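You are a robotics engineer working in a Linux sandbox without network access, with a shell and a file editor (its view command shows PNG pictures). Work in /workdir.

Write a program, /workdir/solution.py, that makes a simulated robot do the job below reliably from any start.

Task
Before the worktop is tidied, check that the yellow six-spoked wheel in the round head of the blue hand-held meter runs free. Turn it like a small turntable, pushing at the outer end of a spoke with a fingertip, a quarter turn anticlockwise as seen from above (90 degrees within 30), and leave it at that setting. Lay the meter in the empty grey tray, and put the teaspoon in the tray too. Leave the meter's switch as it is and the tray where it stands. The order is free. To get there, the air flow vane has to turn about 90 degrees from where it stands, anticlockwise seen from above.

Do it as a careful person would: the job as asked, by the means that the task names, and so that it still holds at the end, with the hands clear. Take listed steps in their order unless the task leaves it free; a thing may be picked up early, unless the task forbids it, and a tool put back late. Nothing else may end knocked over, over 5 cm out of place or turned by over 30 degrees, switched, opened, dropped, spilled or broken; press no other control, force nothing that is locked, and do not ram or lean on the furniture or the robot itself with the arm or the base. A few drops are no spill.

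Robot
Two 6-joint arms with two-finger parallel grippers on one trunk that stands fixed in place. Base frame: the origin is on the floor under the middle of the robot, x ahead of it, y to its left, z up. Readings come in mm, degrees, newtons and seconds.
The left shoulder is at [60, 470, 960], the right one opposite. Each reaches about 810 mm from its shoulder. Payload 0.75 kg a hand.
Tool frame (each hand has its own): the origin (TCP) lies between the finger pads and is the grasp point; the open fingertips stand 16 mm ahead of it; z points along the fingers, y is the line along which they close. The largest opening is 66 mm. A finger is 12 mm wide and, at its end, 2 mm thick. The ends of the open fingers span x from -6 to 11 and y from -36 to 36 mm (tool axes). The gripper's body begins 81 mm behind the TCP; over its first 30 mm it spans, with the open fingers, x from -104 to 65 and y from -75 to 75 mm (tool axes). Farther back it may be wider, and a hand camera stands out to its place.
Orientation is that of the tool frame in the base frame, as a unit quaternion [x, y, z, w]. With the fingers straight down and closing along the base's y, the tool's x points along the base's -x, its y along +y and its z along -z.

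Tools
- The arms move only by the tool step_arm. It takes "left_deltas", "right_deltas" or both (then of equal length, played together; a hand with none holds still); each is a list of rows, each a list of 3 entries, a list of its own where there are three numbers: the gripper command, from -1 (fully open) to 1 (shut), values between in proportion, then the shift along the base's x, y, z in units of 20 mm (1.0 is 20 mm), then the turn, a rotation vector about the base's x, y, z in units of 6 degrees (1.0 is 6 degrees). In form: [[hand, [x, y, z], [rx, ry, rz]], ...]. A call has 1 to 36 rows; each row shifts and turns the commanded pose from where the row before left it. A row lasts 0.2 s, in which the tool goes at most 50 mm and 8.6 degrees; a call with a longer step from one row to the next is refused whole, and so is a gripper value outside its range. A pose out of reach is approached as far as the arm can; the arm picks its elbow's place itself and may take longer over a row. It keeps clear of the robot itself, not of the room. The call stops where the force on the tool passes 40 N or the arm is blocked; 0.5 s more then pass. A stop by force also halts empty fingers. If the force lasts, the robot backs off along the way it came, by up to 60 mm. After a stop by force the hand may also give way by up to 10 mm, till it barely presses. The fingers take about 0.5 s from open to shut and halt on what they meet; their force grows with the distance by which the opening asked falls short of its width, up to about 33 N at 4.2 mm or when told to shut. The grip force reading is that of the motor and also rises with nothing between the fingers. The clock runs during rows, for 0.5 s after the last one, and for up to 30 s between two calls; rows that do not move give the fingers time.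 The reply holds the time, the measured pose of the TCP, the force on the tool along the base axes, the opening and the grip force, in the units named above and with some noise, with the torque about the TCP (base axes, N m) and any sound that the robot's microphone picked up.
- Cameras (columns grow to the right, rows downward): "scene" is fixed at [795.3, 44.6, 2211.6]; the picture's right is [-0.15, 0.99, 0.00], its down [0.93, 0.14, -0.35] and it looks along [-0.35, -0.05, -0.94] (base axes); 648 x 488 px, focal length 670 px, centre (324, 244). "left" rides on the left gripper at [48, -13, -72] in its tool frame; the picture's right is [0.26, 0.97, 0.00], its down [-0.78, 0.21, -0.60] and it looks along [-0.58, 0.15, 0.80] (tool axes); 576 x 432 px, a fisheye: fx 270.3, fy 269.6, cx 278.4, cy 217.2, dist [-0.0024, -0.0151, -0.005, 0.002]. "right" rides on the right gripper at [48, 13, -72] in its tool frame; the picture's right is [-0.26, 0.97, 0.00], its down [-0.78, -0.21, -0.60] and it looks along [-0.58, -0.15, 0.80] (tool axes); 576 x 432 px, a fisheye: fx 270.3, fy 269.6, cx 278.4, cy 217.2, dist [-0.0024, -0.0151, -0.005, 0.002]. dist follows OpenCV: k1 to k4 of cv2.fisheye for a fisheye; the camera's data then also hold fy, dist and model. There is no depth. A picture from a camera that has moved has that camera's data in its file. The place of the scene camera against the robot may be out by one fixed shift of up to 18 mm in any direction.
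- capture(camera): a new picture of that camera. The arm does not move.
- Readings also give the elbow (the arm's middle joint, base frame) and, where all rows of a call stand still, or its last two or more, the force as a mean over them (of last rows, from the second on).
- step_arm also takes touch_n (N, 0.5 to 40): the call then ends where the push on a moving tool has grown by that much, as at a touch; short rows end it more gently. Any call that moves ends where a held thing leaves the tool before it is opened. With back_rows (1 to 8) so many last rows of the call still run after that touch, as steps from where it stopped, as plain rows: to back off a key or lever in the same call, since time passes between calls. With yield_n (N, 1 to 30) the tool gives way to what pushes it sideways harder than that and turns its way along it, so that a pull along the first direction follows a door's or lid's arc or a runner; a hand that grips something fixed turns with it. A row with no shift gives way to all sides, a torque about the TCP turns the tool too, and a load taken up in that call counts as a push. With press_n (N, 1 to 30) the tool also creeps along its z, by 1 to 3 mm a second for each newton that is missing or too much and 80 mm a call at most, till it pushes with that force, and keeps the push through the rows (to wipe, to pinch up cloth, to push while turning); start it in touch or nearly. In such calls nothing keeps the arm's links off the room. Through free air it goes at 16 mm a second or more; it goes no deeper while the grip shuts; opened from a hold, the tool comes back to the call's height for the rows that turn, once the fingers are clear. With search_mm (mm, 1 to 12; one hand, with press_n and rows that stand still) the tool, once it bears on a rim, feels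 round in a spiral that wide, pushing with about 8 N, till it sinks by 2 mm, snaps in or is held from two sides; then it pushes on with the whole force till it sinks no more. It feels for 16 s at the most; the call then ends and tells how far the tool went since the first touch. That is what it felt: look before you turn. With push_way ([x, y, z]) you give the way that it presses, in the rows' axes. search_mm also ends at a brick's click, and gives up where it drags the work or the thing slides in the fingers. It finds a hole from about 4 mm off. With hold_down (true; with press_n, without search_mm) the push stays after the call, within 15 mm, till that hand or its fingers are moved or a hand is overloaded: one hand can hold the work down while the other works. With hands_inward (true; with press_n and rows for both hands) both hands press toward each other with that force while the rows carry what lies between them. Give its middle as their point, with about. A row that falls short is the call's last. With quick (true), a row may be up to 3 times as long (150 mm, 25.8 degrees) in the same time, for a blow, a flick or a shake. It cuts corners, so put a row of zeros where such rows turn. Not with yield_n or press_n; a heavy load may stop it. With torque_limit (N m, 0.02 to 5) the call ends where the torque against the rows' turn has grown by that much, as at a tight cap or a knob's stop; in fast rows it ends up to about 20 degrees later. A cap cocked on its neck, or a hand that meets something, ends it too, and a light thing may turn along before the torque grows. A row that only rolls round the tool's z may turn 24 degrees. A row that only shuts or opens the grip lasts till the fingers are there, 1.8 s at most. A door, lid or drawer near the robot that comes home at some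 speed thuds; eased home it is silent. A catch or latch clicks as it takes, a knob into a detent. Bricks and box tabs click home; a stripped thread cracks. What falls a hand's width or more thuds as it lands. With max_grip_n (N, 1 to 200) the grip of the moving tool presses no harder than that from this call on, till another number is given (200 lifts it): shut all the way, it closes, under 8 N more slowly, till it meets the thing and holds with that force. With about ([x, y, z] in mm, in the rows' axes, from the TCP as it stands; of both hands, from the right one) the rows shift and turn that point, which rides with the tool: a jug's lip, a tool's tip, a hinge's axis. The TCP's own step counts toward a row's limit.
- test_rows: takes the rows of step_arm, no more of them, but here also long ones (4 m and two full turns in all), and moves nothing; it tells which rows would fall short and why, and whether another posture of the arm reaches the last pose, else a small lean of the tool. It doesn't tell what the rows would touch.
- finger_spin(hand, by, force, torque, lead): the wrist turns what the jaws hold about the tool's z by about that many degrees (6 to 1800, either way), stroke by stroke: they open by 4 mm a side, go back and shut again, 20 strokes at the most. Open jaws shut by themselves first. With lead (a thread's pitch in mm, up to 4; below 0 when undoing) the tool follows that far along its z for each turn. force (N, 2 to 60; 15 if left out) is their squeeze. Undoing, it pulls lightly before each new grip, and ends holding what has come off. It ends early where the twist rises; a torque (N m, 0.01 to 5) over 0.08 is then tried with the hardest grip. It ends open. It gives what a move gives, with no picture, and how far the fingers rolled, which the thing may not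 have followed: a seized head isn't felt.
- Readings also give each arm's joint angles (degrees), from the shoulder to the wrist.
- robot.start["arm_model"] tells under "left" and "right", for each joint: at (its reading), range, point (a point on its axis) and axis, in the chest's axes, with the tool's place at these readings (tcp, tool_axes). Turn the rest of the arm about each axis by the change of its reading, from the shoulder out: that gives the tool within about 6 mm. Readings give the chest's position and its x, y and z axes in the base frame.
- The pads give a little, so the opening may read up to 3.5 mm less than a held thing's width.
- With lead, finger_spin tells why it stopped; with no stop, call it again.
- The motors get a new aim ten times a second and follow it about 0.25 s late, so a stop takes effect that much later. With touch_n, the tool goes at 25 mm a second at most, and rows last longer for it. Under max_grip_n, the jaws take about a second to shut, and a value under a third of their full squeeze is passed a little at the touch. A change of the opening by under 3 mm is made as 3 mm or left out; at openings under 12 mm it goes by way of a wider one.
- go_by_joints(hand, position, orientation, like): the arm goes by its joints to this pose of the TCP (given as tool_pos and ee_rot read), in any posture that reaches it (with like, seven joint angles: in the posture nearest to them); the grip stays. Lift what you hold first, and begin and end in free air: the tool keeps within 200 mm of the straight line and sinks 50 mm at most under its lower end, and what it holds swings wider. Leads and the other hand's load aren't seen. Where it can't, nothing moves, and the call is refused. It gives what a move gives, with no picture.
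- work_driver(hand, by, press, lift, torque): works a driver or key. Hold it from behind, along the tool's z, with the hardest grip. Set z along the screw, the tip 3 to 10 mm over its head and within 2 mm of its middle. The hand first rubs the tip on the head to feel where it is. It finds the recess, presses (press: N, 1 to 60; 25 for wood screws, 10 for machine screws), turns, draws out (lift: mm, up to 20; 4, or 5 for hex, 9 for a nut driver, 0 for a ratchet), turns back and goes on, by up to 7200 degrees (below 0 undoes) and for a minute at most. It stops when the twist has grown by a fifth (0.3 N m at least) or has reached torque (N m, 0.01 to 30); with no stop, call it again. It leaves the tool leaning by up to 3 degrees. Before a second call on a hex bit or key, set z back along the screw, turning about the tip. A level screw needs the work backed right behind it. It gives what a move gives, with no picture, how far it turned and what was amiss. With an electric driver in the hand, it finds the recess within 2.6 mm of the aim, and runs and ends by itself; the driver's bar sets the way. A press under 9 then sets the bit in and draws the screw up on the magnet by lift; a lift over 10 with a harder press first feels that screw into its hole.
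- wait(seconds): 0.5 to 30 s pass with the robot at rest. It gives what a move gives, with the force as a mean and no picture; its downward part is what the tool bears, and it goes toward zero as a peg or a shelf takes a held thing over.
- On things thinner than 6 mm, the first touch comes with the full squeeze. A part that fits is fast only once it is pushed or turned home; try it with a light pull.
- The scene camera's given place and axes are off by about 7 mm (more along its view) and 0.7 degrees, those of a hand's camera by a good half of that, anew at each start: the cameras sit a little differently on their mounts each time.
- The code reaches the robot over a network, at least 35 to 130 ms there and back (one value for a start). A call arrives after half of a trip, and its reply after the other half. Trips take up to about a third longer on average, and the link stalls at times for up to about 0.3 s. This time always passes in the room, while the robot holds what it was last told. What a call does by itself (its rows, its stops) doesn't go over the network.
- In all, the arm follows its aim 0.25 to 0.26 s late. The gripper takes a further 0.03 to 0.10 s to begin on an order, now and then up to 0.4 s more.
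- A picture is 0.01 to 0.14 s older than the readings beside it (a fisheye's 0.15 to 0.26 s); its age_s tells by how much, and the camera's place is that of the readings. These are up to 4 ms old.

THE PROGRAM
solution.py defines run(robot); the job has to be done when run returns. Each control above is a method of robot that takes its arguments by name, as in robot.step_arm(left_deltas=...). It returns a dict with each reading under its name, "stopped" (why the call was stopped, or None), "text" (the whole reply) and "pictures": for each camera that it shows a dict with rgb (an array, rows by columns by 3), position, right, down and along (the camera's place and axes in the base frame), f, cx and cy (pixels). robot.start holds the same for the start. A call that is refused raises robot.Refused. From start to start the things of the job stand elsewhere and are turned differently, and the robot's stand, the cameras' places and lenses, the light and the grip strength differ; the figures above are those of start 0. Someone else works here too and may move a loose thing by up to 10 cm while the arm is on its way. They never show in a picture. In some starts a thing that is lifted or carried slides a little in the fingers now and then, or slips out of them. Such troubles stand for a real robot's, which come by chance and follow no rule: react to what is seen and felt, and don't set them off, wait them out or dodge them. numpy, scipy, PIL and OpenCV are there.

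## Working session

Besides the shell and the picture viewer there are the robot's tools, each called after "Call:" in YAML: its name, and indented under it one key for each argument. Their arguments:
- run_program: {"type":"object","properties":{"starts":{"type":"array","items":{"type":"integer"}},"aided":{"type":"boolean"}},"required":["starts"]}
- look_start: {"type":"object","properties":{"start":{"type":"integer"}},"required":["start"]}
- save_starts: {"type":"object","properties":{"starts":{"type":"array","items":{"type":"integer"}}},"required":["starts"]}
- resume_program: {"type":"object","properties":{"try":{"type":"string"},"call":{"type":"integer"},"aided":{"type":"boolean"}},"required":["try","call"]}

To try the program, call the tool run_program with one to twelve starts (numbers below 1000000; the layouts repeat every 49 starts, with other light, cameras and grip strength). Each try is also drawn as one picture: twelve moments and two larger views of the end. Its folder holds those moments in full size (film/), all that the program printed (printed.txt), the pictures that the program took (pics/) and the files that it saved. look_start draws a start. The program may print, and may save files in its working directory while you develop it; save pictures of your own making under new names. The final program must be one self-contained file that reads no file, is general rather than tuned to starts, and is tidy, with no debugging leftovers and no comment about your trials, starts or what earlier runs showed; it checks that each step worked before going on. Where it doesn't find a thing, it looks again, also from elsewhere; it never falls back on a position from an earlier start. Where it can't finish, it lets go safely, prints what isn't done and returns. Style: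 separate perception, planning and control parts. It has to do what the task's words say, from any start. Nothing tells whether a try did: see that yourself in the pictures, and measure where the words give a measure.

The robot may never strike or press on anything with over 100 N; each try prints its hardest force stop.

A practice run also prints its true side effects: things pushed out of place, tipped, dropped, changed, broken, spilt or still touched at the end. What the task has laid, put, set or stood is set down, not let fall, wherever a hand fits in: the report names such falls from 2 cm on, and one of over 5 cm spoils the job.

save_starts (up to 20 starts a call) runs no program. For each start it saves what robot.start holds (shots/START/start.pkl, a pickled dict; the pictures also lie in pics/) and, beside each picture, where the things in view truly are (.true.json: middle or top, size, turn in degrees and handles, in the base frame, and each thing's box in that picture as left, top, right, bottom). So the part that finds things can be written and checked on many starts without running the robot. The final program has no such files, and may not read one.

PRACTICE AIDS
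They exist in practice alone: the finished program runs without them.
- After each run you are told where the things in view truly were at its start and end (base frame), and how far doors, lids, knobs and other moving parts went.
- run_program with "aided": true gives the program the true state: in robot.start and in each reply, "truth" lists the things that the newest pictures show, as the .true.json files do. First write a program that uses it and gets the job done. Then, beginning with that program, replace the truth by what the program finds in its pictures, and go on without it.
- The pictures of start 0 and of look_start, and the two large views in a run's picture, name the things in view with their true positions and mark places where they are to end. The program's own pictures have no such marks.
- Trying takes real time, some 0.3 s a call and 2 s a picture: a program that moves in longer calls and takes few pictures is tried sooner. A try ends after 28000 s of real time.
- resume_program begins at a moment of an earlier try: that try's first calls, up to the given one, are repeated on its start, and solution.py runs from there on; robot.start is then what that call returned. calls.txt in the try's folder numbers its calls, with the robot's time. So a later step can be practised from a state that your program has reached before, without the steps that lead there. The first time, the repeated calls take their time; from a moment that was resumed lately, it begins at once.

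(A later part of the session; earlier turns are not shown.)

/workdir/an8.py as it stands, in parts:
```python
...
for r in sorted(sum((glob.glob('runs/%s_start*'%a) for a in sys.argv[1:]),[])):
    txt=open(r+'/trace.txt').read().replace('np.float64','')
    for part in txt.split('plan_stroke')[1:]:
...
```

Call:
run_program:
  starts: [133,103,124,147,150,153,156,159,162,165,168,171]
  aided: true

```text
start 133: the program ran to its end; ended at 235 s after 146 calls; force stops 0; side effects: none; picture: runs/036_start133/film.png
truly, at the start (base frame, mm): air flow vane middle [350.0, 191.0, 925.0], turned to -0.0 degrees (shut 0.0, open 360.0); air flow meter middle [344.0, 130.0, 929.0], turned -6.0 degrees; door kit tray top [404.0, -87.0, 918.0], turned -88.0 degrees; teaspoon middle [444.0, -287.0, 922.0], turned 134.0 degrees; air flow meter switch middle [338.0, 71.0, 956.0], turned to -0.0 degrees (shut 0.0, open 50.0); door kit tray middle [404.0, -87.0, 935.0], turned -88.0 degrees; first wood screw middle [600.0, 160.0, 973.0], slid to -0.0 (shut 0.0, open 20.0); second wood screw middle [600.0, 60.0, 973.0], slid to -0.0 (shut 0.0, open 20.0); oak knob middle [555.0, 260.0, 929.0], turned -90.0 degrees; fixing rail middle [600.0, 60.0, 938.0], turned -90.0 degrees; third wood screw middle [600.0, -40.0, 953.0], slid to 20.5 (shut 0.0, open 20.0); first panel cam middle [585.0, -270.0, 933.0], turned to 0.0 degrees (shut 0.0, open 180.0)
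truly, at the end (base frame, mm): air flow vane middle [386.0, -31.0, 929.0], turned to 90.9 degrees (shut 0.0, open 360.0); air flow meter middle [389.0, -92.0, 933.0], turned 2.0 degrees; door kit tray top [404.0, -87.0, 918.0], turned -88.0 degrees; teaspoon middle [446.0, -75.0, 926.0], turned 91.0 degrees; moisture meter switch middle [597.0, -626.0, 956.0], turned to -0.0 degrees (shut 0.0, open 50.0); second panel cam middle [585.0, -390.0, 933.0], turned to 0.0 degrees (shut 0.0, open 180.0); battery pack middle [608.0, 421.0, 951.0], turned -85.0 degrees; moisture meter middle [637.0, -631.0, 929.0], turned -98.0 degrees
truly, parts that move: air flow vane turns from 0 (shut) to 360 (open) degrees: -0 at the start, -0 to 90.9 on the way, 90.9 at the end; air flow meter switch turns from 0 (shut) to 50 (open) degrees: -0 at the start, -0 to -0 on the way, -0 at the end; first wood screw slides from 0 (shut) to 20 (open) mm: -0 at the start, -0 to -0 on the way, -0 at the end; second wood screw slides from 0 (shut) to 20 (open) mm: -0 at the start, -0 to -0 on the way, -0 at the end; third wood screw slides from 0 (shut) to 20 (open) mm: 20.5 at the start, 20.5 to 20.5 on the way, 20.5 at the end; first panel cam turns from 0 (shut) to 180 (open) degrees: 0 at the start, 0 to 0 on the way, 0 at the end; driver battery release key turns from 0 (shut) to 14 (open) degrees: -0 at the start, -0 to -0 on the way, -0 at the end; moisture meter switch turns from 0 (shut) to 50 (open) degrees: -0 at the start, -0 to -0 on the way, -0 at the end
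t 235 calls 146 wheel 90.6

start 103: the program ran to its end; ended at 263 s after 171 calls; force stops 0; side effects: none; picture: runs/036_start103/film.png
truly, at the start (base frame, mm): air flow vane middle [366.0, 236.0, 925.0], turned to -0.0 degrees (shut 0.0, open 360.0); air flow meter middle [388.0, 179.0, 929.0], turned 21.0 degrees; door kit tray top [390.0, -51.0, 918.0], turned 93.0 degrees; teaspoon middle [465.0, -245.0, 922.0], turned 15.0 degrees; door kit tray middle [390.0, -51.0, 935.0], turned 93.0 degrees; air flow meter switch middle [410.0, 123.0, 956.0], turned to -0.0 degrees (shut 0.0, open 50.0); first wood screw middle [650.0, 210.0, 973.0], slid to -0.0 (shut 0.0, open 20.0); second wood screw middle [650.0, 110.0, 973.0], slid to -0.0 (shut 0.0, open 20.0); oak knob middle [605.0, 310.0, 929.0], turned -90.0 degrees; fixing rail middle [650.0, 110.0, 938.0], turned -90.0 degrees; first panel cam middle [635.0, -220.0, 933.0], turned to 0.0 degrees (shut 0.0, open 180.0)
truly, at the end (base frame, mm): air flow vane middle [378.0, -112.0, 929.0], turned to 87.9 degrees (shut 0.0, open 360.0); air flow meter middle [374.0, -51.0, 933.0], turned -177.0 degrees; door kit tray top [391.0, -50.0, 918.0], turned 93.0 degrees; teaspoon middle [432.0, -50.0, 926.0], turned 91.0 degrees; cabinet leg middle [630.0, 630.0, 955.0], turned -90.0 degrees; moisture meter switch middle [647.0, -575.0, 956.0], turned to -0.0 degrees (shut 0.0, open 50.0)
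truly, parts that move: air flow vane turns from 0 (shut) to 360 (open) degrees: -0 at the start, -0 to 87.9 on the way, 87.9 at the end; air flow meter switch turns from 0 (shut) to 50 (open) degrees: -0 at the start, -0 to -0 on the way, -0 at the end; first wood screw slides from 0 (shut) to 20 (open) mm: -0 at the start, -0 to -0 on the way, -0 at the end; second wood screw slides from 0 (shut) to 20 (open) mm: -0 at the start, -0 to -0 on the way, -0 at the end; first panel cam turns from 0 (shut) to 180 (open) degrees: 0 at the start, 0 to 0 on the way, 0 at the end; moisture meter switch turns from 0 (shut) to 50 (open) degrees: -0 at the start, -0 to -0 on the way, -0 at the end; driver battery release key turns from 0 (shut) to 14 (open) degrees: -0 at the start, -0 to -0 on the way, -0 at the end; cordless driver trigger slides from 0 (shut) to 7 (open) mm: -0 at the start, -0 to -0 on the way, -0 at the end
Trouble: the teaspoon was lost from sight.
t 263 calls 171 wheel 87.9

start 124: the program ran to its end; ended at 293 s after 196 calls; force stops 0; side effects: none; picture: runs/036_start124/film.png
truly, at the start (base frame, mm): air flow vane middle [394.0, 157.0, 925.0], turned to -0.0 degrees (shut 0.0, open 360.0); air flow meter middle [390.0, 218.0, 929.0], turned -176.0 degrees; door kit tray top [434.0, -39.0, 918.0], turned 82.0 degrees; teaspoon middle [413.0, -217.0, 922.0], turned -172.0 degrees; air flow meter switch middle [386.0, 278.0, 956.0], turned to -0.0 degrees (shut 0.0, open 50.0); door kit tray middle [434.0, -39.0, 935.0], turned 82.0 degrees; oak knob middle [555.0, 260.0, 929.0], turned -90.0 degrees; first wood screw middle [600.0, 160.0, 973.0], slid to -0.0 (shut 0.0, open 20.0); second wood screw middle [600.0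, 60.0, 973.0], slid to -0.0 (shut 0.0, open 20.0); fixing rail middle [600.0, 60.0, 938.0], turned -90.0 degrees; driver battery release key middle [611.0, 364.0, 951.0], turned to -0.0 degrees (shut 0.0, open 14.0); first panel cam middle [585.0, -270.0, 933.0], turned to 0.0 degrees (shut 0.0, open 180.0); battery pack middle [608.0, 421.0, 951.0], turned -85.0 degrees; first standing dowel middle [660.0, -210.0, 946.0], slid to 0.0 (shut 0.0, open 11.0); cross screwdriver middle [700.0, 40.0, 929.0], turned -87.0 degrees
truly, at the end (base frame, mm): air flow vane middle [408.0, -96.0, 929.0], turned to 86.6 degrees (shut 0.0, open 360.0); air flow meter middle [416.0, -36.0, 933.0], turned 172.0 degrees; door kit tray top [434.0, -39.0, 918.0], turned 82.0 degrees; teaspoon middle [476.0, -50.0, 926.0], turned -99.0 degrees; moisture meter switch middle [597.0, -625.0, 956.0], turned to -0.0 degrees (shut 0.0, open 50.0); battery pack middle [608.0, 421.0, 951.0], turned -85.0 degrees; moisture meter middle [638.0, -631.0, 929.0], turned -98.0 degrees
truly, parts that move: air flow vane turns from 0 (shut) to 360 (open) degrees: -0 at the start, -0 to 86.6 on the way, 86.6 at the end; air flow meter switch turns from 0 (shut) to 50 (open) degrees: -0 at the start, -0 to -0 on the way, -0 at the end; first wood screw slides from 0 (shut) to 20 (open) mm: -0 at the start, -0 to -0 on the way, -0 at the end; second wood screw slides from 0 (shut) to 20 (open) mm: -0 at the start, -0 to -0 on the way, -0 at the end; driver battery release key turns from 0 (shut) to 14 (open) degrees: -0 at the start, -0 to -0 on the way, -0 at the end; first panel cam turns from 0 (shut) to 180 (open) degrees: 0 at the start, 0 to 0 on the way, 0 at the end; first standing dowel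 slides from 0 (shut) to 11 (open) mm: 0 at the start, 0 to 0 on the way, 0 at the end; moisture meter switch turns from 0 (shut) to 50 (open) degrees: -0 at the start, -0 to -0 on the way, -0 at the end
Trouble: the teaspoon was lost from sight.
Trouble: stopped in row 7 (right hand): the held thing left the tool; the commanded pose is now the measured one.
t 293 calls 196 wheel 87.1

start 147: the program ran to its end; ended at 566 s after 358 calls; force stops 0; side effects: none; picture: runs/036_start147/film.png
truly, at the start (base frame, mm): air flow vane middle [376.0, 311.0, 925.0], turned to -0.0 degrees (shut 0.0, open 360.0); air flow meter middle [437.0, 310.0, 929.0], turned 89.0 degrees; door kit tray top [468.0, -114.0, 918.0], turned 180.0 degrees; teaspoon middle [515.0, -346.0, 922.0], turned 102.0 degrees; door kit tray middle [468.0, -114.0, 935.0], turned 180.0 degrees; air flow meter switch middle [497.0, 308.0, 956.0], turned to -0.0 degrees (shut 0.0, open 50.0)
truly, at the end (base frame, mm): air flow vane middle [531.0, -88.0, 929.0], turned to 84.3 degrees (shut 0.0, open 360.0); air flow meter middle [470.0, -87.0, 933.0], turned -91.0 degrees; door kit tray top [469.0, -113.0, 918.0], turned 180.0 degrees; teaspoon middle [477.0, -151.0, 926.0], turned -2.0 degrees
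truly, parts that move: air flow vane turns from 0 (shut) to 360 (open) degrees: -0 at the start, -0 to 85.1 on the way, 84.3 at the end; air flow meter switch turns from 0 (shut) to 50 (open) degrees: -0 at the start, -0 to -0 on the way, -0 at the end; first wood screw slides from 0 (shut) to 20 (open) mm: -0 at the start, -0 to -0 on the way, -0 at the end; driver battery release key turns from 0 (shut) to 14 (open) degrees: -0 at the start, -0 to -0 on the way, -0 at the end; second wood screw slides from 0 (shut) to 20 (open) mm: -0 at the start, -0 to -0 on the way, -0 at the end; cordless driver trigger slides from 0 (shut) to 7 (open) mm: -0 at the start, -0 to -0 on the way, -0 at the end; third wood screw slides from 0 (shut) to 20 (open) mm: 20.5 at the start, 20.5 to 20.5 on the way, 20.5 at the end; first standing dowel slides from 0 (shut) to 11 (open) mm: 0 at the start, 0 to 0 on the way, 0 at the end
Trouble: stopped in row 9 (left hand): the held thing left the tool; the commanded pose is now the measured one.
Trouble: the meter cannot be laid down as it is held.
Trouble: stopped in row 9 (left hand): the held thing left the tool; the commanded pose is now the measured one.
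Trouble: stopped in row 7 (right hand): the held thing left the tool; the commanded pose is now the measured one.
t 566 calls 358 wheel 84.2

start 150: the program ran to its end; ended at 320 s after 197 calls; force stops 0; side effects: none; picture: runs/036_start150/film.png
truly, at the start (base frame, mm): air flow vane middle [491.0, 141.0, 925.0], turned to -0.0 degrees (shut 0.0, open 360.0); air flow meter middle [486.0, 202.0, 929.0], turned -176.0 degrees; door kit tray top [363.0, -56.0, 918.0], turned 60.0 degrees; teaspoon middle [414.0, -257.0, 922.0], turned -146.0 degrees; door kit tray middle [363.0, -56.0, 935.0], turned 60.0 degrees; first panel cam middle [585.0, -170.0, 933.0], turned to 0.0 degrees (shut 0.0, open 180.0); cabinet leg middle [580.0, 680.0, 955.0], turned -90.0 degrees; second panel cam middle [585.0, -290.0, 933.0], turned to 0.0 degrees (shut 0.0, open 180.0); drawer side panel middle [620.0, -230.0, 924.0], turned -90.0 degrees; screw carton middle [600.0, 800.0, 942.0], turned -82.0 degrees; battery pack middle [608.0, 521.0, 951.0], turned -85.0 degrees; first standing dowel middle [660.0, -110.0, 946.0], slid to 0.0 (shut 0.0, open 11.0); driver battery release key middle [611.0, 463.0, 951.0], turned to -0.0 degrees (shut 0.0, open 14.0)
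truly, at the end (base frame, mm): air flow vane middle [315.0, -108.0, 929.0], turned to 91.9 degrees (shut 0.0, open 360.0); air flow meter middle [344.0, -53.0, 933.0], turned 152.0 degrees; door kit tray top [364.0, -56.0, 918.0], turned 60.0 degrees; teaspoon middle [393.0, -83.0, 926.0], turned -110.0 degrees; cabinet leg middle [580.0, 680.0, 955.0], turned -90.0 degrees; moisture meter switch middle [597.0, -526.0, 956.0], turned to -0.0 degrees (shut 0.0, open 50.0); battery pack middle [608.0, 521.0, 951.0], turned -85.0 degrees; driver battery release key middle [611.0, 463.0, 951.0], turned to -0.0 degrees (shut 0.0, open 14.0); oak knob middle [555.0, 360.0, 929.0], turned -90.0 degrees; moisture meter middle [637.0, -531.0, 929.0], turned -98.0 degrees
truly, parts that move: air flow vane turns from 0 (shut) to 360 (open) degrees: -0 at the start, -3.1 to 91.9 on the way, 91.9 at the end; first panel cam turns from 0 (shut) to 180 (open) degrees: 0 at the start, 0 to 0 on the way, 0 at the end; second panel cam turns from 0 (shut) to 180 (open) degrees: 0 at the start, 0 to 0 on the way, 0 at the end; first standing dowel slides from 0 (shut) to 11 (open) mm: 0 at the start, 0 to 0 on the way, 0 at the end; driver battery release key turns from 0 (shut) to 14 (open) degrees: -0 at the start, -0 to -0 on the way, -0 at the end; air flow meter switch turns from 0 (shut) to 50 (open) degrees: -0 at the start, -0 to 0.1 on the way, -0 at the end; moisture meter switch turns from 0 (shut) to 50 (open) degrees: -0 at the start, -0 to -0 on the way, -0 at the end; second wood screw slides from 0 (shut) to 20 (open) mm: -0 at the start, -0 to -0 on the way, -0 at the end
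Trouble: stopped in row 7 (left hand): the held thing left the tool; the commanded pose is now the measured one.
Trouble: the teaspoon was lost from sight.
t 320 calls 197 wheel 92.0

start 153: the program ran to its end; ended at 406 s after 240 calls; force stops 0; side effects: none; picture: runs/036_start153/film.png
truly, at the start (base frame, mm): air flow vane middle [369.0, 209.0, 925.0], turned to -0.0 degrees (shut 0.0, open 360.0); air flow meter middle [405.0, 159.0, 929.0], turned 36.0 degrees; door kit tray top [398.0, -118.0, 918.0], turned 106.0 degrees; teaspoon middle [385.0, -345.0, 922.0], turned 106.0 degrees; air flow meter switch middle [441.0, 111.0, 956.0], turned to -0.0 degrees (shut 0.0, open 50.0); door kit tray middle [398.0, -118.0, 935.0], turned 106.0 degrees; second wood screw middle [650.0, 60.0, 973.0], slid to -0.0 (shut 0.0, open 20.0); first wood screw middle [650.0, 160.0, 973.0], slid to -0.0 (shut 0.0, open 20.0); oak knob middle [605.0, 260.0, 929.0], turned -90.0 degrees; fixing rail middle [650.0, 60.0, 938.0], turned -90.0 degrees; first panel cam middle [635.0, -270.0, 933.0], turned to 0.0 degrees (shut 0.0, open 180.0)
truly, at the end (base frame, mm): air flow vane middle [370.0, -72.0, 929.0], turned to -0.0 degrees (shut 0.0, open 360.0); air flow meter middle [388.0, -131.0, 933.0], turned 17.0 degrees; door kit tray top [398.0, -118.0, 918.0], turned 106.0 degrees; teaspoon middle [440.0, -108.0, 926.0], turned -74.0 degrees; air flow meter switch middle [406.0, -188.0, 960.0], turned to -0.0 degrees (shut 0.0, open 50.0); moisture meter switch middle [647.0, -626.0, 956.0], turned to -0.0 degrees (shut 0.0, open 50.0)
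truly, parts that move: air flow vane turns from 0 (shut) to 360 (open) degrees: -0 at the start, -0 to -0 on the way, -0 at the end; air flow meter switch turns from 0 (shut) to 50 (open) degrees: -0 at the start, -0 to -0 on the way, -0 at the end; second wood screw slides from 0 (shut) to 20 (open) mm: -0 at the start, -0 to -0 on the way, -0 at the end; first wood screw slides from 0 (shut) to 20 (open) mm: -0 at the start, -0 to -0 on the way, -0 at the end; first panel cam turns from 0 (shut) to 180 (open) degrees: 0 at the start, 0 to 0 on the way, 0 at the end; moisture meter switch turns from 0 (shut) to 50 (open) degrees: -0 at the start, -0 to -0 on the way, -0 at the end; driver battery release key turns from 0 (shut) to 14 (open) degrees: -0 at the start, -0 to -0 on the way, -0 at the end; cordless driver trigger slides from 0 (shut) to 7 (open) mm: -0 at the start, -0 to -0 on the way, -0 at the end
Trouble: the meter was lost from sight.
Trouble: the meter was lost from sight.
Trouble: the meter was lost from sight.
Trouble: the meter was lost from sight.
Trouble: the meter was lost from sight.
Trouble: the meter was lost from sight.
Trouble: the meter was lost from sight.
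Trouble: the meter was lost from sight.
Trouble: the meter was lost from sight.
Trouble: the meter was lost from sight.
Trouble: the meter was lost from sight.
Trouble: the meter was lost from sight.
Not done: the wheel is not at a quarter turn.
t 406 calls 240 wheel -0.2

start 156: the program ran to its end; ended at 249 s after 157 calls; force stops 0; side effects: none; picture: runs/036_start156/film.png
truly, at the start (base frame, mm): air flow vane middle [503.0, 220.0, 925.0], turned to -0.0 degrees (shut 0.0, open 360.0); air flow meter middle [444.0, 236.0, 929.0], turned -105.0 degrees; door kit tray top [426.0, -13.0, 918.0], turned 61.0 degrees; teaspoon middle [509.0, -241.0, 922.0], turned 65.0 degrees; door kit tray middle [426.0, -13.0, 935.0], turned 61.0 degrees; air flow meter switch middle [386.0, 251.0, 956.0], turned to -0.0 degrees (shut 0.0, open 50.0); screw carton middle [650.0, 700.0, 942.0], turned -82.0 degrees; cabinet leg middle [630.0, 580.0, 955.0], turned -90.0 degrees; second wood screw middle [650.0, 60.0, 973.0], slid to -0.0 (shut 0.0, open 20.0); fixing rail middle [650.0, 60.0, 938.0], turned -90.0 degrees; first panel cam middle [635.0, -270.0, 933.0], turned to 0.0 degrees (shut 0.0, open 180.0); first wood screw middle [650.0, 160.0, 973.0], slid to -0.0 (shut 0.0, open 20.0)
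truly, at the end (base frame, mm): air flow vane middle [380.0, -60.0, 929.0], turned to 96.8 degrees (shut 0.0, open 360.0); air flow meter middle [416.0, -10.0, 933.0], turned 145.0 degrees; door kit tray top [427.0, -12.0, 918.0], turned 61.0 degrees; teaspoon middle [454.0, -59.0, 926.0], turned -120.0 degrees; moisture meter switch middle [647.0, -626.0, 956.0], turned to -0.0 degrees (shut 0.0, open 50.0)
truly, parts that move: air flow vane turns from 0 (shut) to 360 (open) degrees: -0 at the start, -0 to 96.8 on the way, 96.8 at the end; air flow meter switch turns from 0 (shut) to 50 (open) degrees: -0 at the start, -0 to -0 on the way, -0 at the end; second wood screw slides from 0 (shut) to 20 (open) mm: -0 at the start, -0 to -0 on the way, -0 at the end; first panel cam turns from 0 (shut) to 180 (open) degrees: 0 at the start, 0 to 0 on the way, 0 at the end; first wood screw slides from 0 (shut) to 20 (open) mm: -0 at the start, -0 to -0 on the way, -0 at the end; moisture meter switch turns from 0 (shut) to 50 (open) degrees: -0 at the start, -0 to -0 on the way, -0 at the end; driver chuck turns from 0 (shut) to 360 (open) degrees: -0 at the start, -0 to -0 on the way, -0 at the end; cordless driver trigger slides from 0 (shut) to 7 (open) mm: -0 at the start, -0 to -0 on the way, -0 at the end
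t 249 calls 157 wheel 97.0

start 159: the program ran to its end; ended at 319 s after 205 calls; force stops 0; side effects: none; picture: runs/036_start159/film.png
truly, at the start (base frame, mm): air flow vane middle [458.0, 246.0, 925.0], turned to -0.0 degrees (shut 0.0, open 360.0); air flow meter middle [483.0, 190.0, 929.0], turned 24.0 degrees; door kit tray top [473.0, -78.0, 918.0], turned -96.0 degrees; teaspoon middle [461.0, -405.0, 922.0], turned 34.0 degrees; door kit tray middle [473.0, -78.0, 935.0], turned -96.0 degrees; screw carton middle [650.0, 600.0, 942.0], turned -82.0 degrees; air flow meter switch middle [508.0, 135.0, 956.0], turned to -0.0 degrees (shut 0.0, open 50.0); cabinet leg middle [630.0, 480.0, 955.0], turned -90.0 degrees; second wood screw middle [650.0, -40.0, 973.0], slid to -0.0 (shut 0.0, open 20.0); fixing rail middle [650.0, -40.0, 938.0], turned -90.0 degrees
truly, at the end (base frame, mm): air flow vane middle [507.0, -30.0, 929.0], turned to 90.7 degrees (shut 0.0, open 360.0); air flow meter middle [505.0, -91.0, 933.0], turned -2.0 degrees; door kit tray top [476.0, -78.0, 918.0], turned -96.0 degrees; teaspoon middle [442.0, -76.0, 926.0], turned 83.0 degrees; cabinet leg middle [630.0, 480.0, 955.0], turned -90.0 degrees; screw carton middle [650.0, 600.0, 942.0], turned -82.0 degrees
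truly, parts that move: air flow vane turns from 0 (shut) to 360 (open) degrees: -0 at the start, -0 to 90.7 on the way, 90.7 at the end; air flow meter switch turns from 0 (shut) to 50 (open) degrees: -0 at the start, -0 to -0 on the way, -0 at the end; second wood screw slides from 0 (shut) to 20 (open) mm: -0 at the start, -0 to -0 on the way, -0 at the end; driver battery release key turns from 0 (shut) to 14 (open) degrees: -0 at the start, -0 to -0 on the way, -0 at the end; cordless driver trigger slides from 0 (shut) to 7 (open) mm: -0 at the start, -0 to -0 on the way, -0 at the end; driver chuck turns from 0 (shut) to 360 (open) degrees: -0 at the start, -0 to -0 on the way, -0 at the end; first wood screw slides from 0 (shut) to 20 (open) mm: -0 at the start, -0 to -0 on the way, -0 at the end; first standing dowel slides from 0 (shut) to 11 (open) mm: 0 at the start, 0 to 0 on the way, 0 at the end
t 319 calls 205 wheel 90.5

start 162: the program ran to its end; ended at 277 s after 162 calls; force stops 0; side effects: none; picture: runs/036_start162/film.png
truly, at the start (base frame, mm): air flow vane middle [401.0, 229.0, 925.0], turned to -0.0 degrees (shut 0.0, open 360.0); air flow meter middle [402.0, 290.0, 929.0], turned 179.0 degrees; door kit tray top [373.0, -52.0, 918.0], turned 0.0 degrees; teaspoon middle [479.0, -276.0, 922.0], turned 124.0 degrees; door kit tray middle [373.0, -52.0, 935.0], turned 0.0 degrees; air flow meter switch middle [404.0, 350.0, 956.0], turned to -0.0 degrees (shut 0.0, open 50.0); first panel cam middle [585.0, -220.0, 933.0], turned to 0.0 degrees (shut 0.0, open 180.0); second wood screw middle [600.0, 110.0, 973.0], slid to -0.0 (shut 0.0, open 20.0); first wood screw middle [600.0, 210.0, 973.0], slid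 to -0.0 (shut 0.0, open 20.0); fixing rail middle [600.0, 110.0, 938.0], turned -90.0 degrees; oak knob middle [555.0, 310.0, 929.0], turned -90.0 degrees; first standing dowel middle [660.0, -160.0, 946.0], slid to 0.0 (shut 0.0, open 11.0); drawer side panel middle [620.0, -280.0, 924.0], turned -90.0 degrees
truly, at the end (base frame, mm): air flow vane middle [435.0, -35.0, 929.0], turned to 95.9 degrees (shut 0.0, open 360.0); air flow meter middle [374.0, -34.0, 933.0], turned -90.0 degrees; door kit tray top [374.0, -51.0, 918.0], turned 0.0 degrees; teaspoon middle [377.0, -96.0, 926.0], turned 0.0 degrees; moisture meter switch middle [597.0, -575.0, 956.0], turned to -0.0 degrees (shut 0.0, open 50.0); battery pack middle [608.0, 471.0, 951.0], turned -85.0 degrees; driver battery release key middle [611.0, 414.0, 951.0], turned to -0.0 degrees (shut 0.0, open 14.0); moisture meter middle [638.0, -581.0, 929.0], turned -98.0 degrees; oak knob middle [555.0, 310.0, 929.0], turned -90.0 degrees
truly, parts that move: air flow vane turns from 0 (shut) to 360 (open) degrees: -0 at the start, -7.6 to 95.9 on the way, 95.9 at the end; air flow meter switch turns from 0 (shut) to 50 (open) degrees: -0 at the start, -0 to -0 on the way, -0 at the end; first panel cam turns from 0 (shut) to 180 (open) degrees: 0 at the start, 0 to 0 on the way, 0 at the end; second wood screw slides from 0 (shut) to 20 (open) mm: -0 at the start, -0 to -0 on the way, -0 at the end; first wood screw slides from 0 (shut) to 20 (open) mm: -0 at the start, -0 to -0 on the way, -0 at the end; first standing dowel slides from 0 (shut) to 11 (open) mm: 0 at the start, 0 to 0 on the way, 0 at the end; driver battery release key turns from 0 (shut) to 14 (open) degrees: -0 at the start, -0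 to -0 on the way, -0 at the end; moisture meter switch turns from 0 (shut) to 50 (open) degrees: -0 at the start, -0 to -0 on the way, -0 at the end
t 276 calls 162 wheel 95.7

start 165: the program ran to its end; ended at 262 s after 160 calls; force stops 0; side effects: none; picture: runs/036_start165/film.png
truly, at the start (base frame, mm): air flow vane middle [451.0, 212.0, 925.0], turned to -0.0 degrees (shut 0.0, open 360.0); air flow meter middle [398.0, 241.0, 929.0], turned -119.0 degrees; door kit tray top [400.0, -11.0, 918.0], turned -177.0 degrees; teaspoon middle [317.0, -200.0, 922.0], turned 50.0 degrees; door kit tray middle [400.0, -11.0, 935.0], turned -177.0 degrees; air flow meter switch middle [345.0, 270.0, 956.0], turned to -0.0 degrees (shut 0.0, open 50.0); first wood screw middle [600.0, 210.0, 973.0], slid to -0.0 (shut 0.0, open 20.0); second wood screw middle [600.0, 110.0, 973.0], slid to -0.0 (shut 0.0, open 20.0); oak knob middle [555.0, 310.0, 929.0], turned -90.0 degrees; fixing rail middle [600.0, 110.0, 938.0], turned -90.0 degrees; first panel cam middle [585.0, -220.0, 933.0], turned to 0.0 degrees (shut 0.0, open 180.0); first standing dowel middle [660.0, -160.0, 946.0], slid to 0.0 (shut 0.0, open 11.0); driver battery release key middle [611.0, 413.0, 951.0], turned to -0.0 degrees (shut 0.0, open 14.0); drawer side panel middle [620.0, -280.0, 924.0], turned -90.0 degrees
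truly, at the end (base frame, mm): air flow vane middle [460.0, 13.0, 929.0], turned to 94.0 degrees (shut 0.0, open 360.0); air flow meter middle [399.0, 9.0, 933.0], turned -87.0 degrees; door kit tray top [400.0, -11.0, 918.0], turned -177.0 degrees; teaspoon middle [405.0, -55.0, 926.0], turned -157.0 degrees; moisture meter switch middle [597.0, -576.0, 956.0], turned to -0.0 degrees (shut 0.0, open 50.0); moisture meter middle [637.0, -581.0, 929.0], turned -98.0 degrees; oak knob middle [555.0, 310.0, 929.0], turned -90.0 degrees
truly, parts that move: air flow vane turns from 0 (shut) to 360 (open) degrees: -0 at the start, -3.9 to 94 on the way, 94 at the end; air flow meter switch turns from 0 (shut) to 50 (open) degrees: -0 at the start, -0 to -0 on the way, -0 at the end; first wood screw slides from 0 (shut) to 20 (open) mm: -0 at the start, -0 to -0 on the way, -0 at the end; second wood screw slides from 0 (shut) to 20 (open) mm: -0 at the start, -0 to -0 on the way, -0 at the end; first panel cam turns from 0 (shut) to 180 (open) degrees: 0 at the start, 0 to 0 on the way, 0 at the end; first standing dowel slides from 0 (shut) to 11 (open) mm: 0 at the start, 0 to 0 on the way, 0 at the end; driver battery release key turns from 0 (shut) to 14 (open) degrees: -0 at the start, -0 to -0 on the way, -0 at the end; cordless driver trigger slides from 0 (shut) to 7 (open) mm: -0 at the start, -0 to -0 on the way, -0 at the end
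Trouble: the teaspoon was lost from sight.
t 262 calls 160 wheel 94.0

start 168: the program ran to its end; ended at 245 s after 157 calls; force stops 0; side effects: none; picture: runs/036_start168/film.png
truly, at the start (base frame, mm): air flow vane middle [506.0, 151.0, 925.0], turned to -0.0 degrees (shut 0.0, open 360.0); air flow meter middle [446.0, 143.0, 929.0], turned -83.0 degrees; door kit tray top [374.0, -52.0, 918.0], turned -29.0 degrees; teaspoon middle [392.0, -257.0, 922.0], turned -172.0 degrees; air flow meter switch middle [386.0, 136.0, 956.0], turned to -0.0 degrees (shut 0.0, open 50.0); door kit tray middle [374.0, -52.0, 935.0], turned -29.0 degrees; second wood screw middle [600.0, 110.0, 973.0], slid to -0.0 (shut 0.0, open 20.0); first wood screw middle [600.0, 210.0, 973.0], slid to -0.0 (shut 0.0, open 20.0); fixing rail middle [600.0, 110.0, 938.0], turned -90.0 degrees; third wood screw middle [600.0, 10.0, 953.0], slid to 20.5 (shut 0.0, open 20.0); first panel cam middle [585.0, -220.0, 933.0], turned to 0.0 degrees (shut 0.0, open 180.0); oak knob middle [555.0, 310.0, 929.0], turned -90.0 degrees; first standing dowel middle [660.0, -160.0, 946.0], slid to 0.0 (shut 0.0, open 11.0); drawer side panel middle [620.0, -280.0, 924.0], turned -90.0 degrees
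truly, at the end (base frame, mm): air flow vane middle [442.0, -66.0, 929.0], turned to 88.3 degrees (shut 0.0, open 360.0); air flow meter middle [388.0, -38.0, 933.0], turned -118.0 degrees; door kit tray top [375.0, -51.0, 918.0], turned -29.0 degrees; teaspoon middle [360.0, -92.0, 926.0], turned -32.0 degrees; cabinet leg middle [580.0, 630.0, 955.0], turned -90.0 degrees; moisture meter switch middle [597.0, -576.0, 956.0], turned to -0.0 degrees (shut 0.0, open 50.0); battery pack middle [608.0, 471.0, 951.0], turned -85.0 degrees; driver battery release key middle [611.0, 413.0, 951.0], turned to -0.0 degrees (shut 0.0, open 14.0); moisture meter middle [637.0, -581.0, 929.0], turned -98.0 degrees
truly, parts that move: air flow vane turns from 0 (shut) to 360 (open) degrees: -0 at the start, -0 to 88.3 on the way, 88.3 at the end; air flow meter switch turns from 0 (shut) to 50 (open) degrees: -0 at the start, -0 to -0 on the way, -0 at the end; second wood screw slides from 0 (shut) to 20 (open) mm: -0 at the start, -0 to -0 on the way, 0 at the end; first wood screw slides from 0 (shut) to 20 (open) mm: -0 at the start, -0 to -0 on the way, 0 at the end; third wood screw slides from 0 (shut) to 20 (open) mm: 20.5 at the start, 20.5 to 20.5 on the way, 20.5 at the end; first panel cam turns from 0 (shut) to 180 (open) degrees: 0 at the start, 0 to 0 on the way, 0 at the end; first standing dowel slides from 0 (shut) to 11 (open) mm: 0 at the start, 0 to 0 on the way, 0 at the end; driver battery release key turns from 0 (shut) to 14 (open) degrees: -0 at the start, -0 to -0 on the way, -0 at the end
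t 245 calls 157 wheel 87.6

start 171: the program ran to its end; ended at 294 s after 197 calls; force stops 0; side effects: none; picture: runs/036_start171/film.png
truly, at the start (base frame, mm): air flow vane middle [482.0, 159.0, 925.0], turned to -0.0 degrees (shut 0.0, open 360.0); air flow meter middle [461.0, 216.0, 929.0], turned -159.0 degrees; door kit tray top [380.0, -27.0, 918.0], turned -4.0 degrees; teaspoon middle [373.0, -238.0, 922.0], turned -106.0 degrees; door kit tray middle [380.0, -27.0, 935.0], turned -4.0 degrees; air flow meter switch middle [439.0, 272.0, 956.0], turned to -0.0 degrees (shut 0.0, open 50.0); oak knob middle [555.0, 260.0, 929.0], turned -90.0 degrees; first wood screw middle [600.0, 160.0, 973.0], slid to -0.0 (shut 0.0, open 20.0); second wood screw middle [600.0, 60.0, 973.0], slid to -0.0 (shut 0.0, open 20.0); fixing rail middle [600.0, 60.0, 938.0], turned -90.0 degrees; third wood screw middle [600.0, -40.0, 953.0], slid to 20.5 (shut 0.0, open 20.0); driver battery release key middle [611.0, 363.0, 951.0], turned to -0.0 degrees (shut 0.0, open 14.0); first panel cam middle [585.0, -270.0, 933.0], turned to 0.0 degrees (shut 0.0, open 180.0); battery pack middle [608.0, 421.0, 951.0], turned -85.0 degrees; first standing dowel middle [660.0, -210.0, 946.0], slid to 0.0 (shut 0.0, open 11.0); cross screwdriver middle [700.0, 40.0, 929.0], turned -87.0 degrees
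truly, at the end (base frame, mm): air flow vane middle [444.0, -12.0, 929.0], turned to 71.0 degrees (shut 0.0, open 360.0); air flow meter middle [383.0, -8.0, 933.0], turned -94.0 degrees; door kit tray top [381.0, -27.0, 918.0], turned -4.0 degrees; teaspoon middle [384.0, -70.0, 926.0], turned -5.0 degrees; moisture meter switch middle [597.0, -626.0, 956.0], turned to -0.0 degrees (shut 0.0, open 50.0); battery pack middle [608.0, 421.0, 951.0], turned -85.0 degrees; second panel cam middle [585.0, -390.0, 933.0], turned to 0.0 degrees (shut 0.0, open 180.0); moisture meter middle [637.0, -631.0, 929.0], turned -98.0 degrees
truly, parts that move: air flow vane turns from 0 (shut) to 360 (open) degrees: -0 at the start, -5.1 to 91.7 on the way, 71 at the end; air flow meter switch turns from 0 (shut) to 50 (open) degrees: -0 at the start, -0 to -0 on the way, -0 at the end; first wood screw slides from 0 (shut) to 20 (open) mm: -0 at the start, -0 to -0 on the way, -0 at the end; second wood screw slides from 0 (shut) to 20 (open) mm: -0 at the start, -0 to -0 on the way, -0 at the end; third wood screw slides from 0 (shut) to 20 (open) mm: 20.5 at the start, 20.5 to 20.5 on the way, 20.5 at the end; driver battery release key turns from 0 (shut) to 14 (open) degrees: -0 at the start, -0 to -0 on the way, -0 at the end; first panel cam turns from 0 (shut) to 180 (open) degrees: 0 at the start, 0 to 0 on the way, 0 at the end; first standing dowel slides from 0 (shut) to 11 (open) mm: 0 at the start, 0 to 0 on the way, 0 at the end
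t 294 calls 197 wheel 71.1
```

```bash
cd /workdir && head -60 runs/036_start153/trace.txt | sed 's/np.float64//g; s/  */ /g' | cut -c1-220; ls runs/036_start153/pics | head -30; cat trace.py
```

```text
 0.0 #0 survey
 6.7 #3 search meter 0.89 [395.5 151.1 915. ] y126 t0.0 TRUE [405. 159. 929.] 126 t0 w-0.0
 6.7 #3 search teaspoon 0.89 [ 376.1 -351.9 915. ] y106 t0.0 TRUE [ 385. -345. 922.] 106 t0
 6.7 #3 search tray 0.59 [ 389.5 -125.8 915. ] y-73 t0.0 TRUE [ 398. -118. 935.] 106 t0
 15.2 #6 measure meter 30 0.93 [40 78 43 23] 0.97 [402.2 163.8 914.1] y120 t1.4 spoke 30.2 TRUE [405. 159. 929.] 126 t0 w-0.0
 15.2 #6 survey
 19.1 #8 search meter 0.89 [395.3 151.1 915. ] y126 t0.0 TRUE [405. 159. 929.] 126 t0 w-0.0
 19.1 #8 search teaspoon 0.89 [ 386.5 -338.4 915. ] y106 t0.0 TRUE [ 385. -345. 922.] 106 t0
 19.1 #8 search tray 0.62 [ 400.3 -114.1 915. ] y-74 t0.0 TRUE [ 398. -118. 935.] 106 t0
 19.1 #8 turn_wheel
 26.4 #11 measure meter 30 0.93 [40 78 45 27] 0.98 [404.1 164.2 915.3] y120 t0.5 spoke 30.2 TRUE [405. 159. 929.] 126 t0 w-0.0
 26.4 #11 plan_stroke Stroke(side='left', finger=1, pitch=(22.0), start=(-54.80687691605942), end=(43.18804569290941))
 29.1 #13 measure meter 30 0.61 [40 72 38 15] 1.00 [401.8 168. 907.8] y122 t3.1 spoke 30.0 TRUE [405. 159. 929.] 126 t0 w-0.0
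 33.8 #16 measure meter 6 [ 0 6 13 10] 1.00 NONE TRUE [405. 159. 929.] 126 t0 w-0.0
 33.8 #16 TROUBLE the meter was lost from sight
 35.8 #17 survey
 39.0 #19 search meter 0.9 [406. 163.9 915. ] y126 t0.0 TRUE [405. 159. 929.] 126 t0 w-0.0
 39.0 #19 search teaspoon 0.87 [ 379.7 -341.7 915. ] y106 t0.0 TRUE [ 385. -345. 922.] 106 t0
 39.0 #19 search tray 0.58 [ 393.2 -114.4 915. ] y-74 t0.0 TRUE [ 398. -118. 935.] 106 t0
 39.0 #19 turn_wheel
 46.1 #22 measure meter 30 0.95 [40 78 46 29] 0.99 [401.6 158.6 918.1] y120 t2.7 spoke 30.1 TRUE [405. 159. 929.] 126 t0 w-0.0
 46.1 #22 plan_stroke Stroke(side='left', finger=1, pitch=(22.0), start=(-54.891594990889416), end=(43.18804569290941))
 49.1 #24 measure meter 30 0.61 [40 72 39 15] 1.00 [401.9 167. 909.4] y122 t2.5 spoke 30.0 TRUE [405. 159. 929.] 126 t0 w-0.0
 53.6 #27 measure meter 6 [ 0 4 11 9] 1.00 NONE TRUE [405. 159. 929.] 126 t0 w-0.0
 53.6 #27 TROUBLE the meter was lost from sight
 55.6 #28 survey
 58.6 #30 search meter 0.9 [399.1 161.9 915. ] y126 t0.0 TRUE [405. 159. 929.] 126 t0 w-0.0
 58.6 #30 search teaspoon 0.88 [ 380.2 -340.5 915. ] y106 t0.0 TRUE [ 385. -345. 922.] 106 t0
 58.6 #30 search tray 0.61 [ 393.5 -114.5 915. ] y-73 t0.0 TRUE [ 398. -118. 935.] 106 t0
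 58.6 #30 turn_wheel
 65.7 #33 measure meter 30 0.95 [40 78 42 29] 0.97 [402.4 158.6 917.6] y121 t2.6 spoke 30.0 TRUE [405. 159. 929.] 126 t0 w-0.0
 65.7 #33 plan_stroke Stroke(side='left', finger=1, pitch=(22.0), start=(-54.96853081560727), end=(43.18804569290941))
 68.4 #35 measure meter 30 0.61 [40 71 38 15] 0.99 [402.1 167.1 909.2] y122 t2.8 spoke 30.0 TRUE [405. 159. 929.] 126 t0 w-0.0
 72.8 #38 measure meter 6 [ 0 5 12 9] 1.00 NONE TRUE [405. 159. 929.] 126 t0 w-0.0
 72.8 #38 TROUBLE the meter was lost from sight
 75.0 #39 survey
 78.0 #41 search meter 0.89 [399.4 162.3 915. ] y126 t0.0 TRUE [405. 159. 929.] 126 t0 w-0.0
 78.0 #41 search teaspoon 0.87 [ 379.9 -340.7 915. ] y106 t0.0 TRUE [ 385. -345. 922.] 106 t0
 78.0 #41 search tray 0.61 [ 393.3 -114.5 915. ] y-73 t0.0 TRUE [ 398. -118. 935.] 106 t0
 78.0 #41 turn_wheel
 85.3 #44 measure meter 30 0.95 [40 78 44 30] 0.98 [401.9 158.5 917.8] y120 t2.6 spoke 30.1 TRUE [405. 159. 929.] 126 t0 w-0.0
 85.3 #44 plan_stroke Stroke(side='left', finger=1, pitch=(22.0), start=(-54.87748910053847), end=(43.18804569290941))
 88.0 #46 measure meter 30 0.62 [40 70 37 15] 1.00 [401.9 167.3 909.2] y122 t2.6 spoke 30.0 TRUE [405. 159. 929.] 126 t0 w-0.0
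 92.6 #49 measure meter 6 [ 0 3 11 9] 1.00 NONE TRUE [405. 159. 929.] 126 t0 w-0.0
 92.6 #49 TROUBLE the meter was lost from sight
 94.7 #50 survey
 97.7 #52 search meter 0.89 [399.2 162.1 915. ] y126 t0.0 TRUE [405. 159. 929.] 126 t0 w-0.0
 97.7 #52 search teaspoon 0.88 [ 380.1 -340.6 915. ] y105 t0.0 TRUE [ 385. -345. 922.] 106 t0
 97.7 #52 search tray 0.59 [ 393.7 -114.3 915. ] y-73 t0.0 TRUE [ 398. -118. 935.] 106 t0
 97.7 #52 turn_wheel
104.8 #55 measure meter 30 0.95 [40 78 46 30] 0.99 [402. 158.5 918.5] y121 t2.7 spoke 30.1 TRUE [405. 159. 929.] 126 t0 w-0.0
104.8 #55 plan_stroke Stroke(side='left', finger=1, pitch=(22.0), start=(-54.85347123401897), end=(43.1880456929094))
107.5 #57 measure meter 30 0.64 [40 70 37 15] 1.00 [401.8 167.8 908.9] y122 t2.8 spoke 30.0 TRUE [405. 159. 929.] 126 t0 w-0.0
112.0 #60 measure meter 6 [ 0 5 12 9] 1.00 NONE TRUE [405. 159. 929.] 126 t0 w-0.0
112.0 #60 TROUBLE the meter was lost from sight
114.2 #61 survey
117.2 #63 search meter 0.89 [399.4 162.3 915. ] y126 t0.0 TRUE [405. 159. 929.] 126 t0 w-0.0
117.2 #63 search teaspoon 0.88 [ 379.8 -340.1 915. ] y106 t0.0 TRUE [ 385. -345. 922.] 106 t0
117.2 #63 search tray 0.6 [ 393.6 -114.8 915. ] y-74 t0.0 TRUE [ 398. -118. 935.] 106 t0
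117.2 #63 turn_wheel
000_left.json
000_left.png
000_right.json
000_right.png
000_scene.json
000_scene.png
004_scene.json
004_scene.png
008_left.json
008_left.png
011_scene.json
011_scene.png
015_left.json
015_left.png
017_left.json
017_left.png
021_left.json
021_left.png
025_scene.json
025_scene.png
029_left.json
029_left.png
031_left.json
031_left.png
035_left.json
035_left.png
039_scene.json
039_scene.png
043_left.json
043_left.png
# development only
import pickle,traceback,time
np.set_printoptions(precision=1,suppress=True,linewidth=200)
_run=run
def run(robot):
    out=open('trace.txt','w');LOG=[];MOV=[];TR={};st={'t':0,'n':0}
    def P(*a): print('%5.1f #%d'%(st['t'],st['n']),*a,file=out,flush=True)
    def watch(r):
        for t in r.get('truth',[]):
            if 'top' in t:continue
            o=TR.get(t['name']);TR[t['name']]=t
            if o and 'centre' in t and t['name'] not in ('air flow vane','air flow meter switch'):
                dd=np.array(t['centre'])-o['centre'];h=st['job'].held if 'job' in st else None
                if np.abs(dd).max()>1.5 and not(h and h.shape.name.split()[-1] in t['name']):P('  MOVED',t['name'],dd)
    class R:
        start=robot.start;Refused=robot.Refused
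        def step_arm(s,**k):
            r=robot.step_arm(**k);st['t']=r['time_s'];st['n']+=1
            sd='left' if 'left_deltas' in k else 'right';st['F']=np.array(r[sd+'_contact_force'])
            MOV.append(dict(n=st['n'],side=sd,rows=k[sd+'_deltas'],stopped=r['stopped'],**{a:r[sd+'_'+a] for a in ('tool_pos','ee_rot','contact_force','wrist_torque','finger_gap','joint angles')}))
            watch(r)
            if r['stopped']:P('  STOP',r['stopped'][:110],'F',st['F'],'gap',r[sd+'_finger_gap'])
            for l in r['text'].split('\n'):
                if 'sound' in l.lower() or 'heard' in l.lower():P('  SOUND',l)
            return r
        def capture(s,camera):
            r=robot.capture(camera=camera);st['n']+=1
            watch(r);return r
    g=globals();_m=g['measure'];_s=g['search_for']
    def truth(shape):
        t=TR.get({'meter':'air flow meter','toppled meter':'air flow meter','tray':'door kit tray','teaspoon':'teaspoon'}[shape.name])
        return '' if not t else 'TRUE %s %.0f t%s'%(np.array(t['centre']),wrap(t['yaw']+90*('meter' in shape.name)),t['tilt'])+(' w%s'%TR['air flow vane']['now'] if shape is METER and 'air flow vane' in TR else '')
    def d(f): return '%s y%.0f t%.1f'%(f[:3,3],yaw_of(f),tilt_of(f))
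    info={}
    for C in (MeterFit,TrayFit):
        def w(C=C,i=C.__init__):
            def init(s,*a): i(s,*a);info['fit']='%s %.2f'%(s.found,s.share)
            C.__init__=init
        w()
    _r=Pattern.refine
    def refine(s,*a):
        r=_r(s,*a);info['lik']=max(info.get('lik',0),round(float(r[1]),2));return r
    Pattern.refine=refine
    def measure(shape,view,guess,spread,*a):
        info.clear();r=_m(shape,view,guess,spread,*a)
        LOG.append(dict(n=st['n'],shape=shape.name,picture=view.picture,camera=view.camera,free=np.packbits(view.free),guess=guess,spread=spread,args=a,pose=None if r is None else r.pose,spoke=None if r is None else r.spoke,truth=dict(TR)))
        P(' measure',shape.name,spread[0],*info.values(),'NONE' if r is None else d(r.pose)+('' if r.spoke is None else ' spoke %.1f'%r.spoke),truth(shape));return r
    def search_for(shape,view,*a):
        info.clear();r=_s(shape,view,*a)
        if view.fisheye or r is None:LOG.append(dict(n=st['n'],shape='find'+shape.name,picture=view.picture,camera=view.camera,free=np.packbits(view.free),args=a,pose=r))
        P(' search',shape.name,*info.values(),'NONE' if r is None else d(r),truth(shape));return r
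    g['measure']=measure;g['search_for']=search_for
    def wrapf(owner,name,show=None):
        f=owner[name] if isinstance(owner,dict) else getattr(owner,name)
        def h(*a,**k):
            if not show:P(name,*[getattr(x,'name',getattr(x,'side','')) for x in a[1:]])
            try:r=f(*a,**k)
            except Trouble as e:
                if not getattr(e,'shown',0):e.shown=1;P('TROUBLE',e)
                raise
            if show:P(name,show(r,*a))
            return r
        owner.__setitem__(name,h) if isinstance(owner,dict) else setattr(owner,name,h)
    for n in ('survey','turn_wheel','stow','pick','set_down','check_tray','carry_to','search_by_hand','rehearse'):wrapf(Job,n)
    wrapf(Job,'touch_down',lambda r,s,arm,t:'%s F%s slack %.0f'%(arm.tool[:3,3]-t[:3,3],st['F'],arm.kinematics.slack(arm.tool)))
    _l=Arm.lower
    def lower(s,t,*a):
        st['zs']=[s.tool[2,3]-t[2,3]];st['low']=(s,t);r=_l(s,t,*a);st['low']=None;P('  lower',r,np.array(st['zs']));return r
    Arm.lower=lower
    _pt=Arm.pass_through
    def pt(s,tools,*a):
        _pt(s,tools,*a)
        if st['job'].held and len(tools)>2:P('  miss',len(tools),(s.tool-s.kinematics.within_reach(tools[-1]))[:3,3])
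    Arm.pass_through=pt
    _p=Arm.play
    def play(s,*a):
        _p(s,*a)
        if st.get('low'):st['zs'].append(s.tool[2,3]-st['low'][1][2,3])
    Arm.play=play
    wrapf(Job,'check_hold',lambda r,s,arm:'gap %.1f hold %s y%.0f p%.1f thing %s slack %.0f'%(arm.opening,s.held.hold[:3,3],yaw_of(s.held.hold),np.degrees(np.arcsin(-s.held.hold[2,0])),d(arm.tool@inverse(s.held.hold)),arm.kinematics.slack(arm.tool)))
    wrapf(g,'plan_stroke',lambda r,*a:(st.__setitem__('stroke',r),r)[1])
    wrapf(g,'plan_carry',lambda r,w,*a:'%s %.2f %s hold %s y%.0f p%.0f place %s rel %s'%(r.side,r.score,tuple(r.take),r.hold[:3,3],yaw_of(r.hold),np.degrees(np.arcsin(-r.hold[2,0])),d(r.place),d(inverse(w.poses[TRAY])@r.place)))
    wrapf(Job,'carry_to_tray',lambda r,s,*a:'goal rel '+d(inverse(s.world.poses[TRAY])@r))
    _i=Job.__init__
    def init(s,r):_i(s,r);st['job']=s
    Job.__init__=init
    _n=Wheel.note
    def note(s,*a):
        r=_n(s,*a);j=st['job'];k=st.get('stroke');x=''
        if k and j.arms[k.side].opening<30:
            arm=j.arms[k.side];t=apply(inverse(j.world.poses[METER])@arm.tool,k.tip(arm.opening))-HUB
            x='tip r%.1f a%.0f z%.1f F%s'%(np.hypot(*t[:2]),np.degrees(np.arctan2(t[1],t[0])),t[2],st['F'])
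        if x:P('   wheel %.1f'%s.turned,x)
        return r
    Wheel.note=note
    try:_run(R())
    except Exception:
        traceback.print_exc();traceback.print_exc(file=out)
    print('t %.0f calls %d wheel %.1f'%(st['t'],st['n'],st['job'].wheel.turned))
    for e in LOG:
        p=dict(e['picture']);p['rgb']=cv2.imencode('.png',np.asarray(p['rgb']))[1];e['picture']=p
    pickle.dump(({k:v for k,v in robot.start.items() if k!='pictures'},MOV),open('mov.pkl','wb'))
    pickle.dump(LOG,open('log.pkl','wb'))
```

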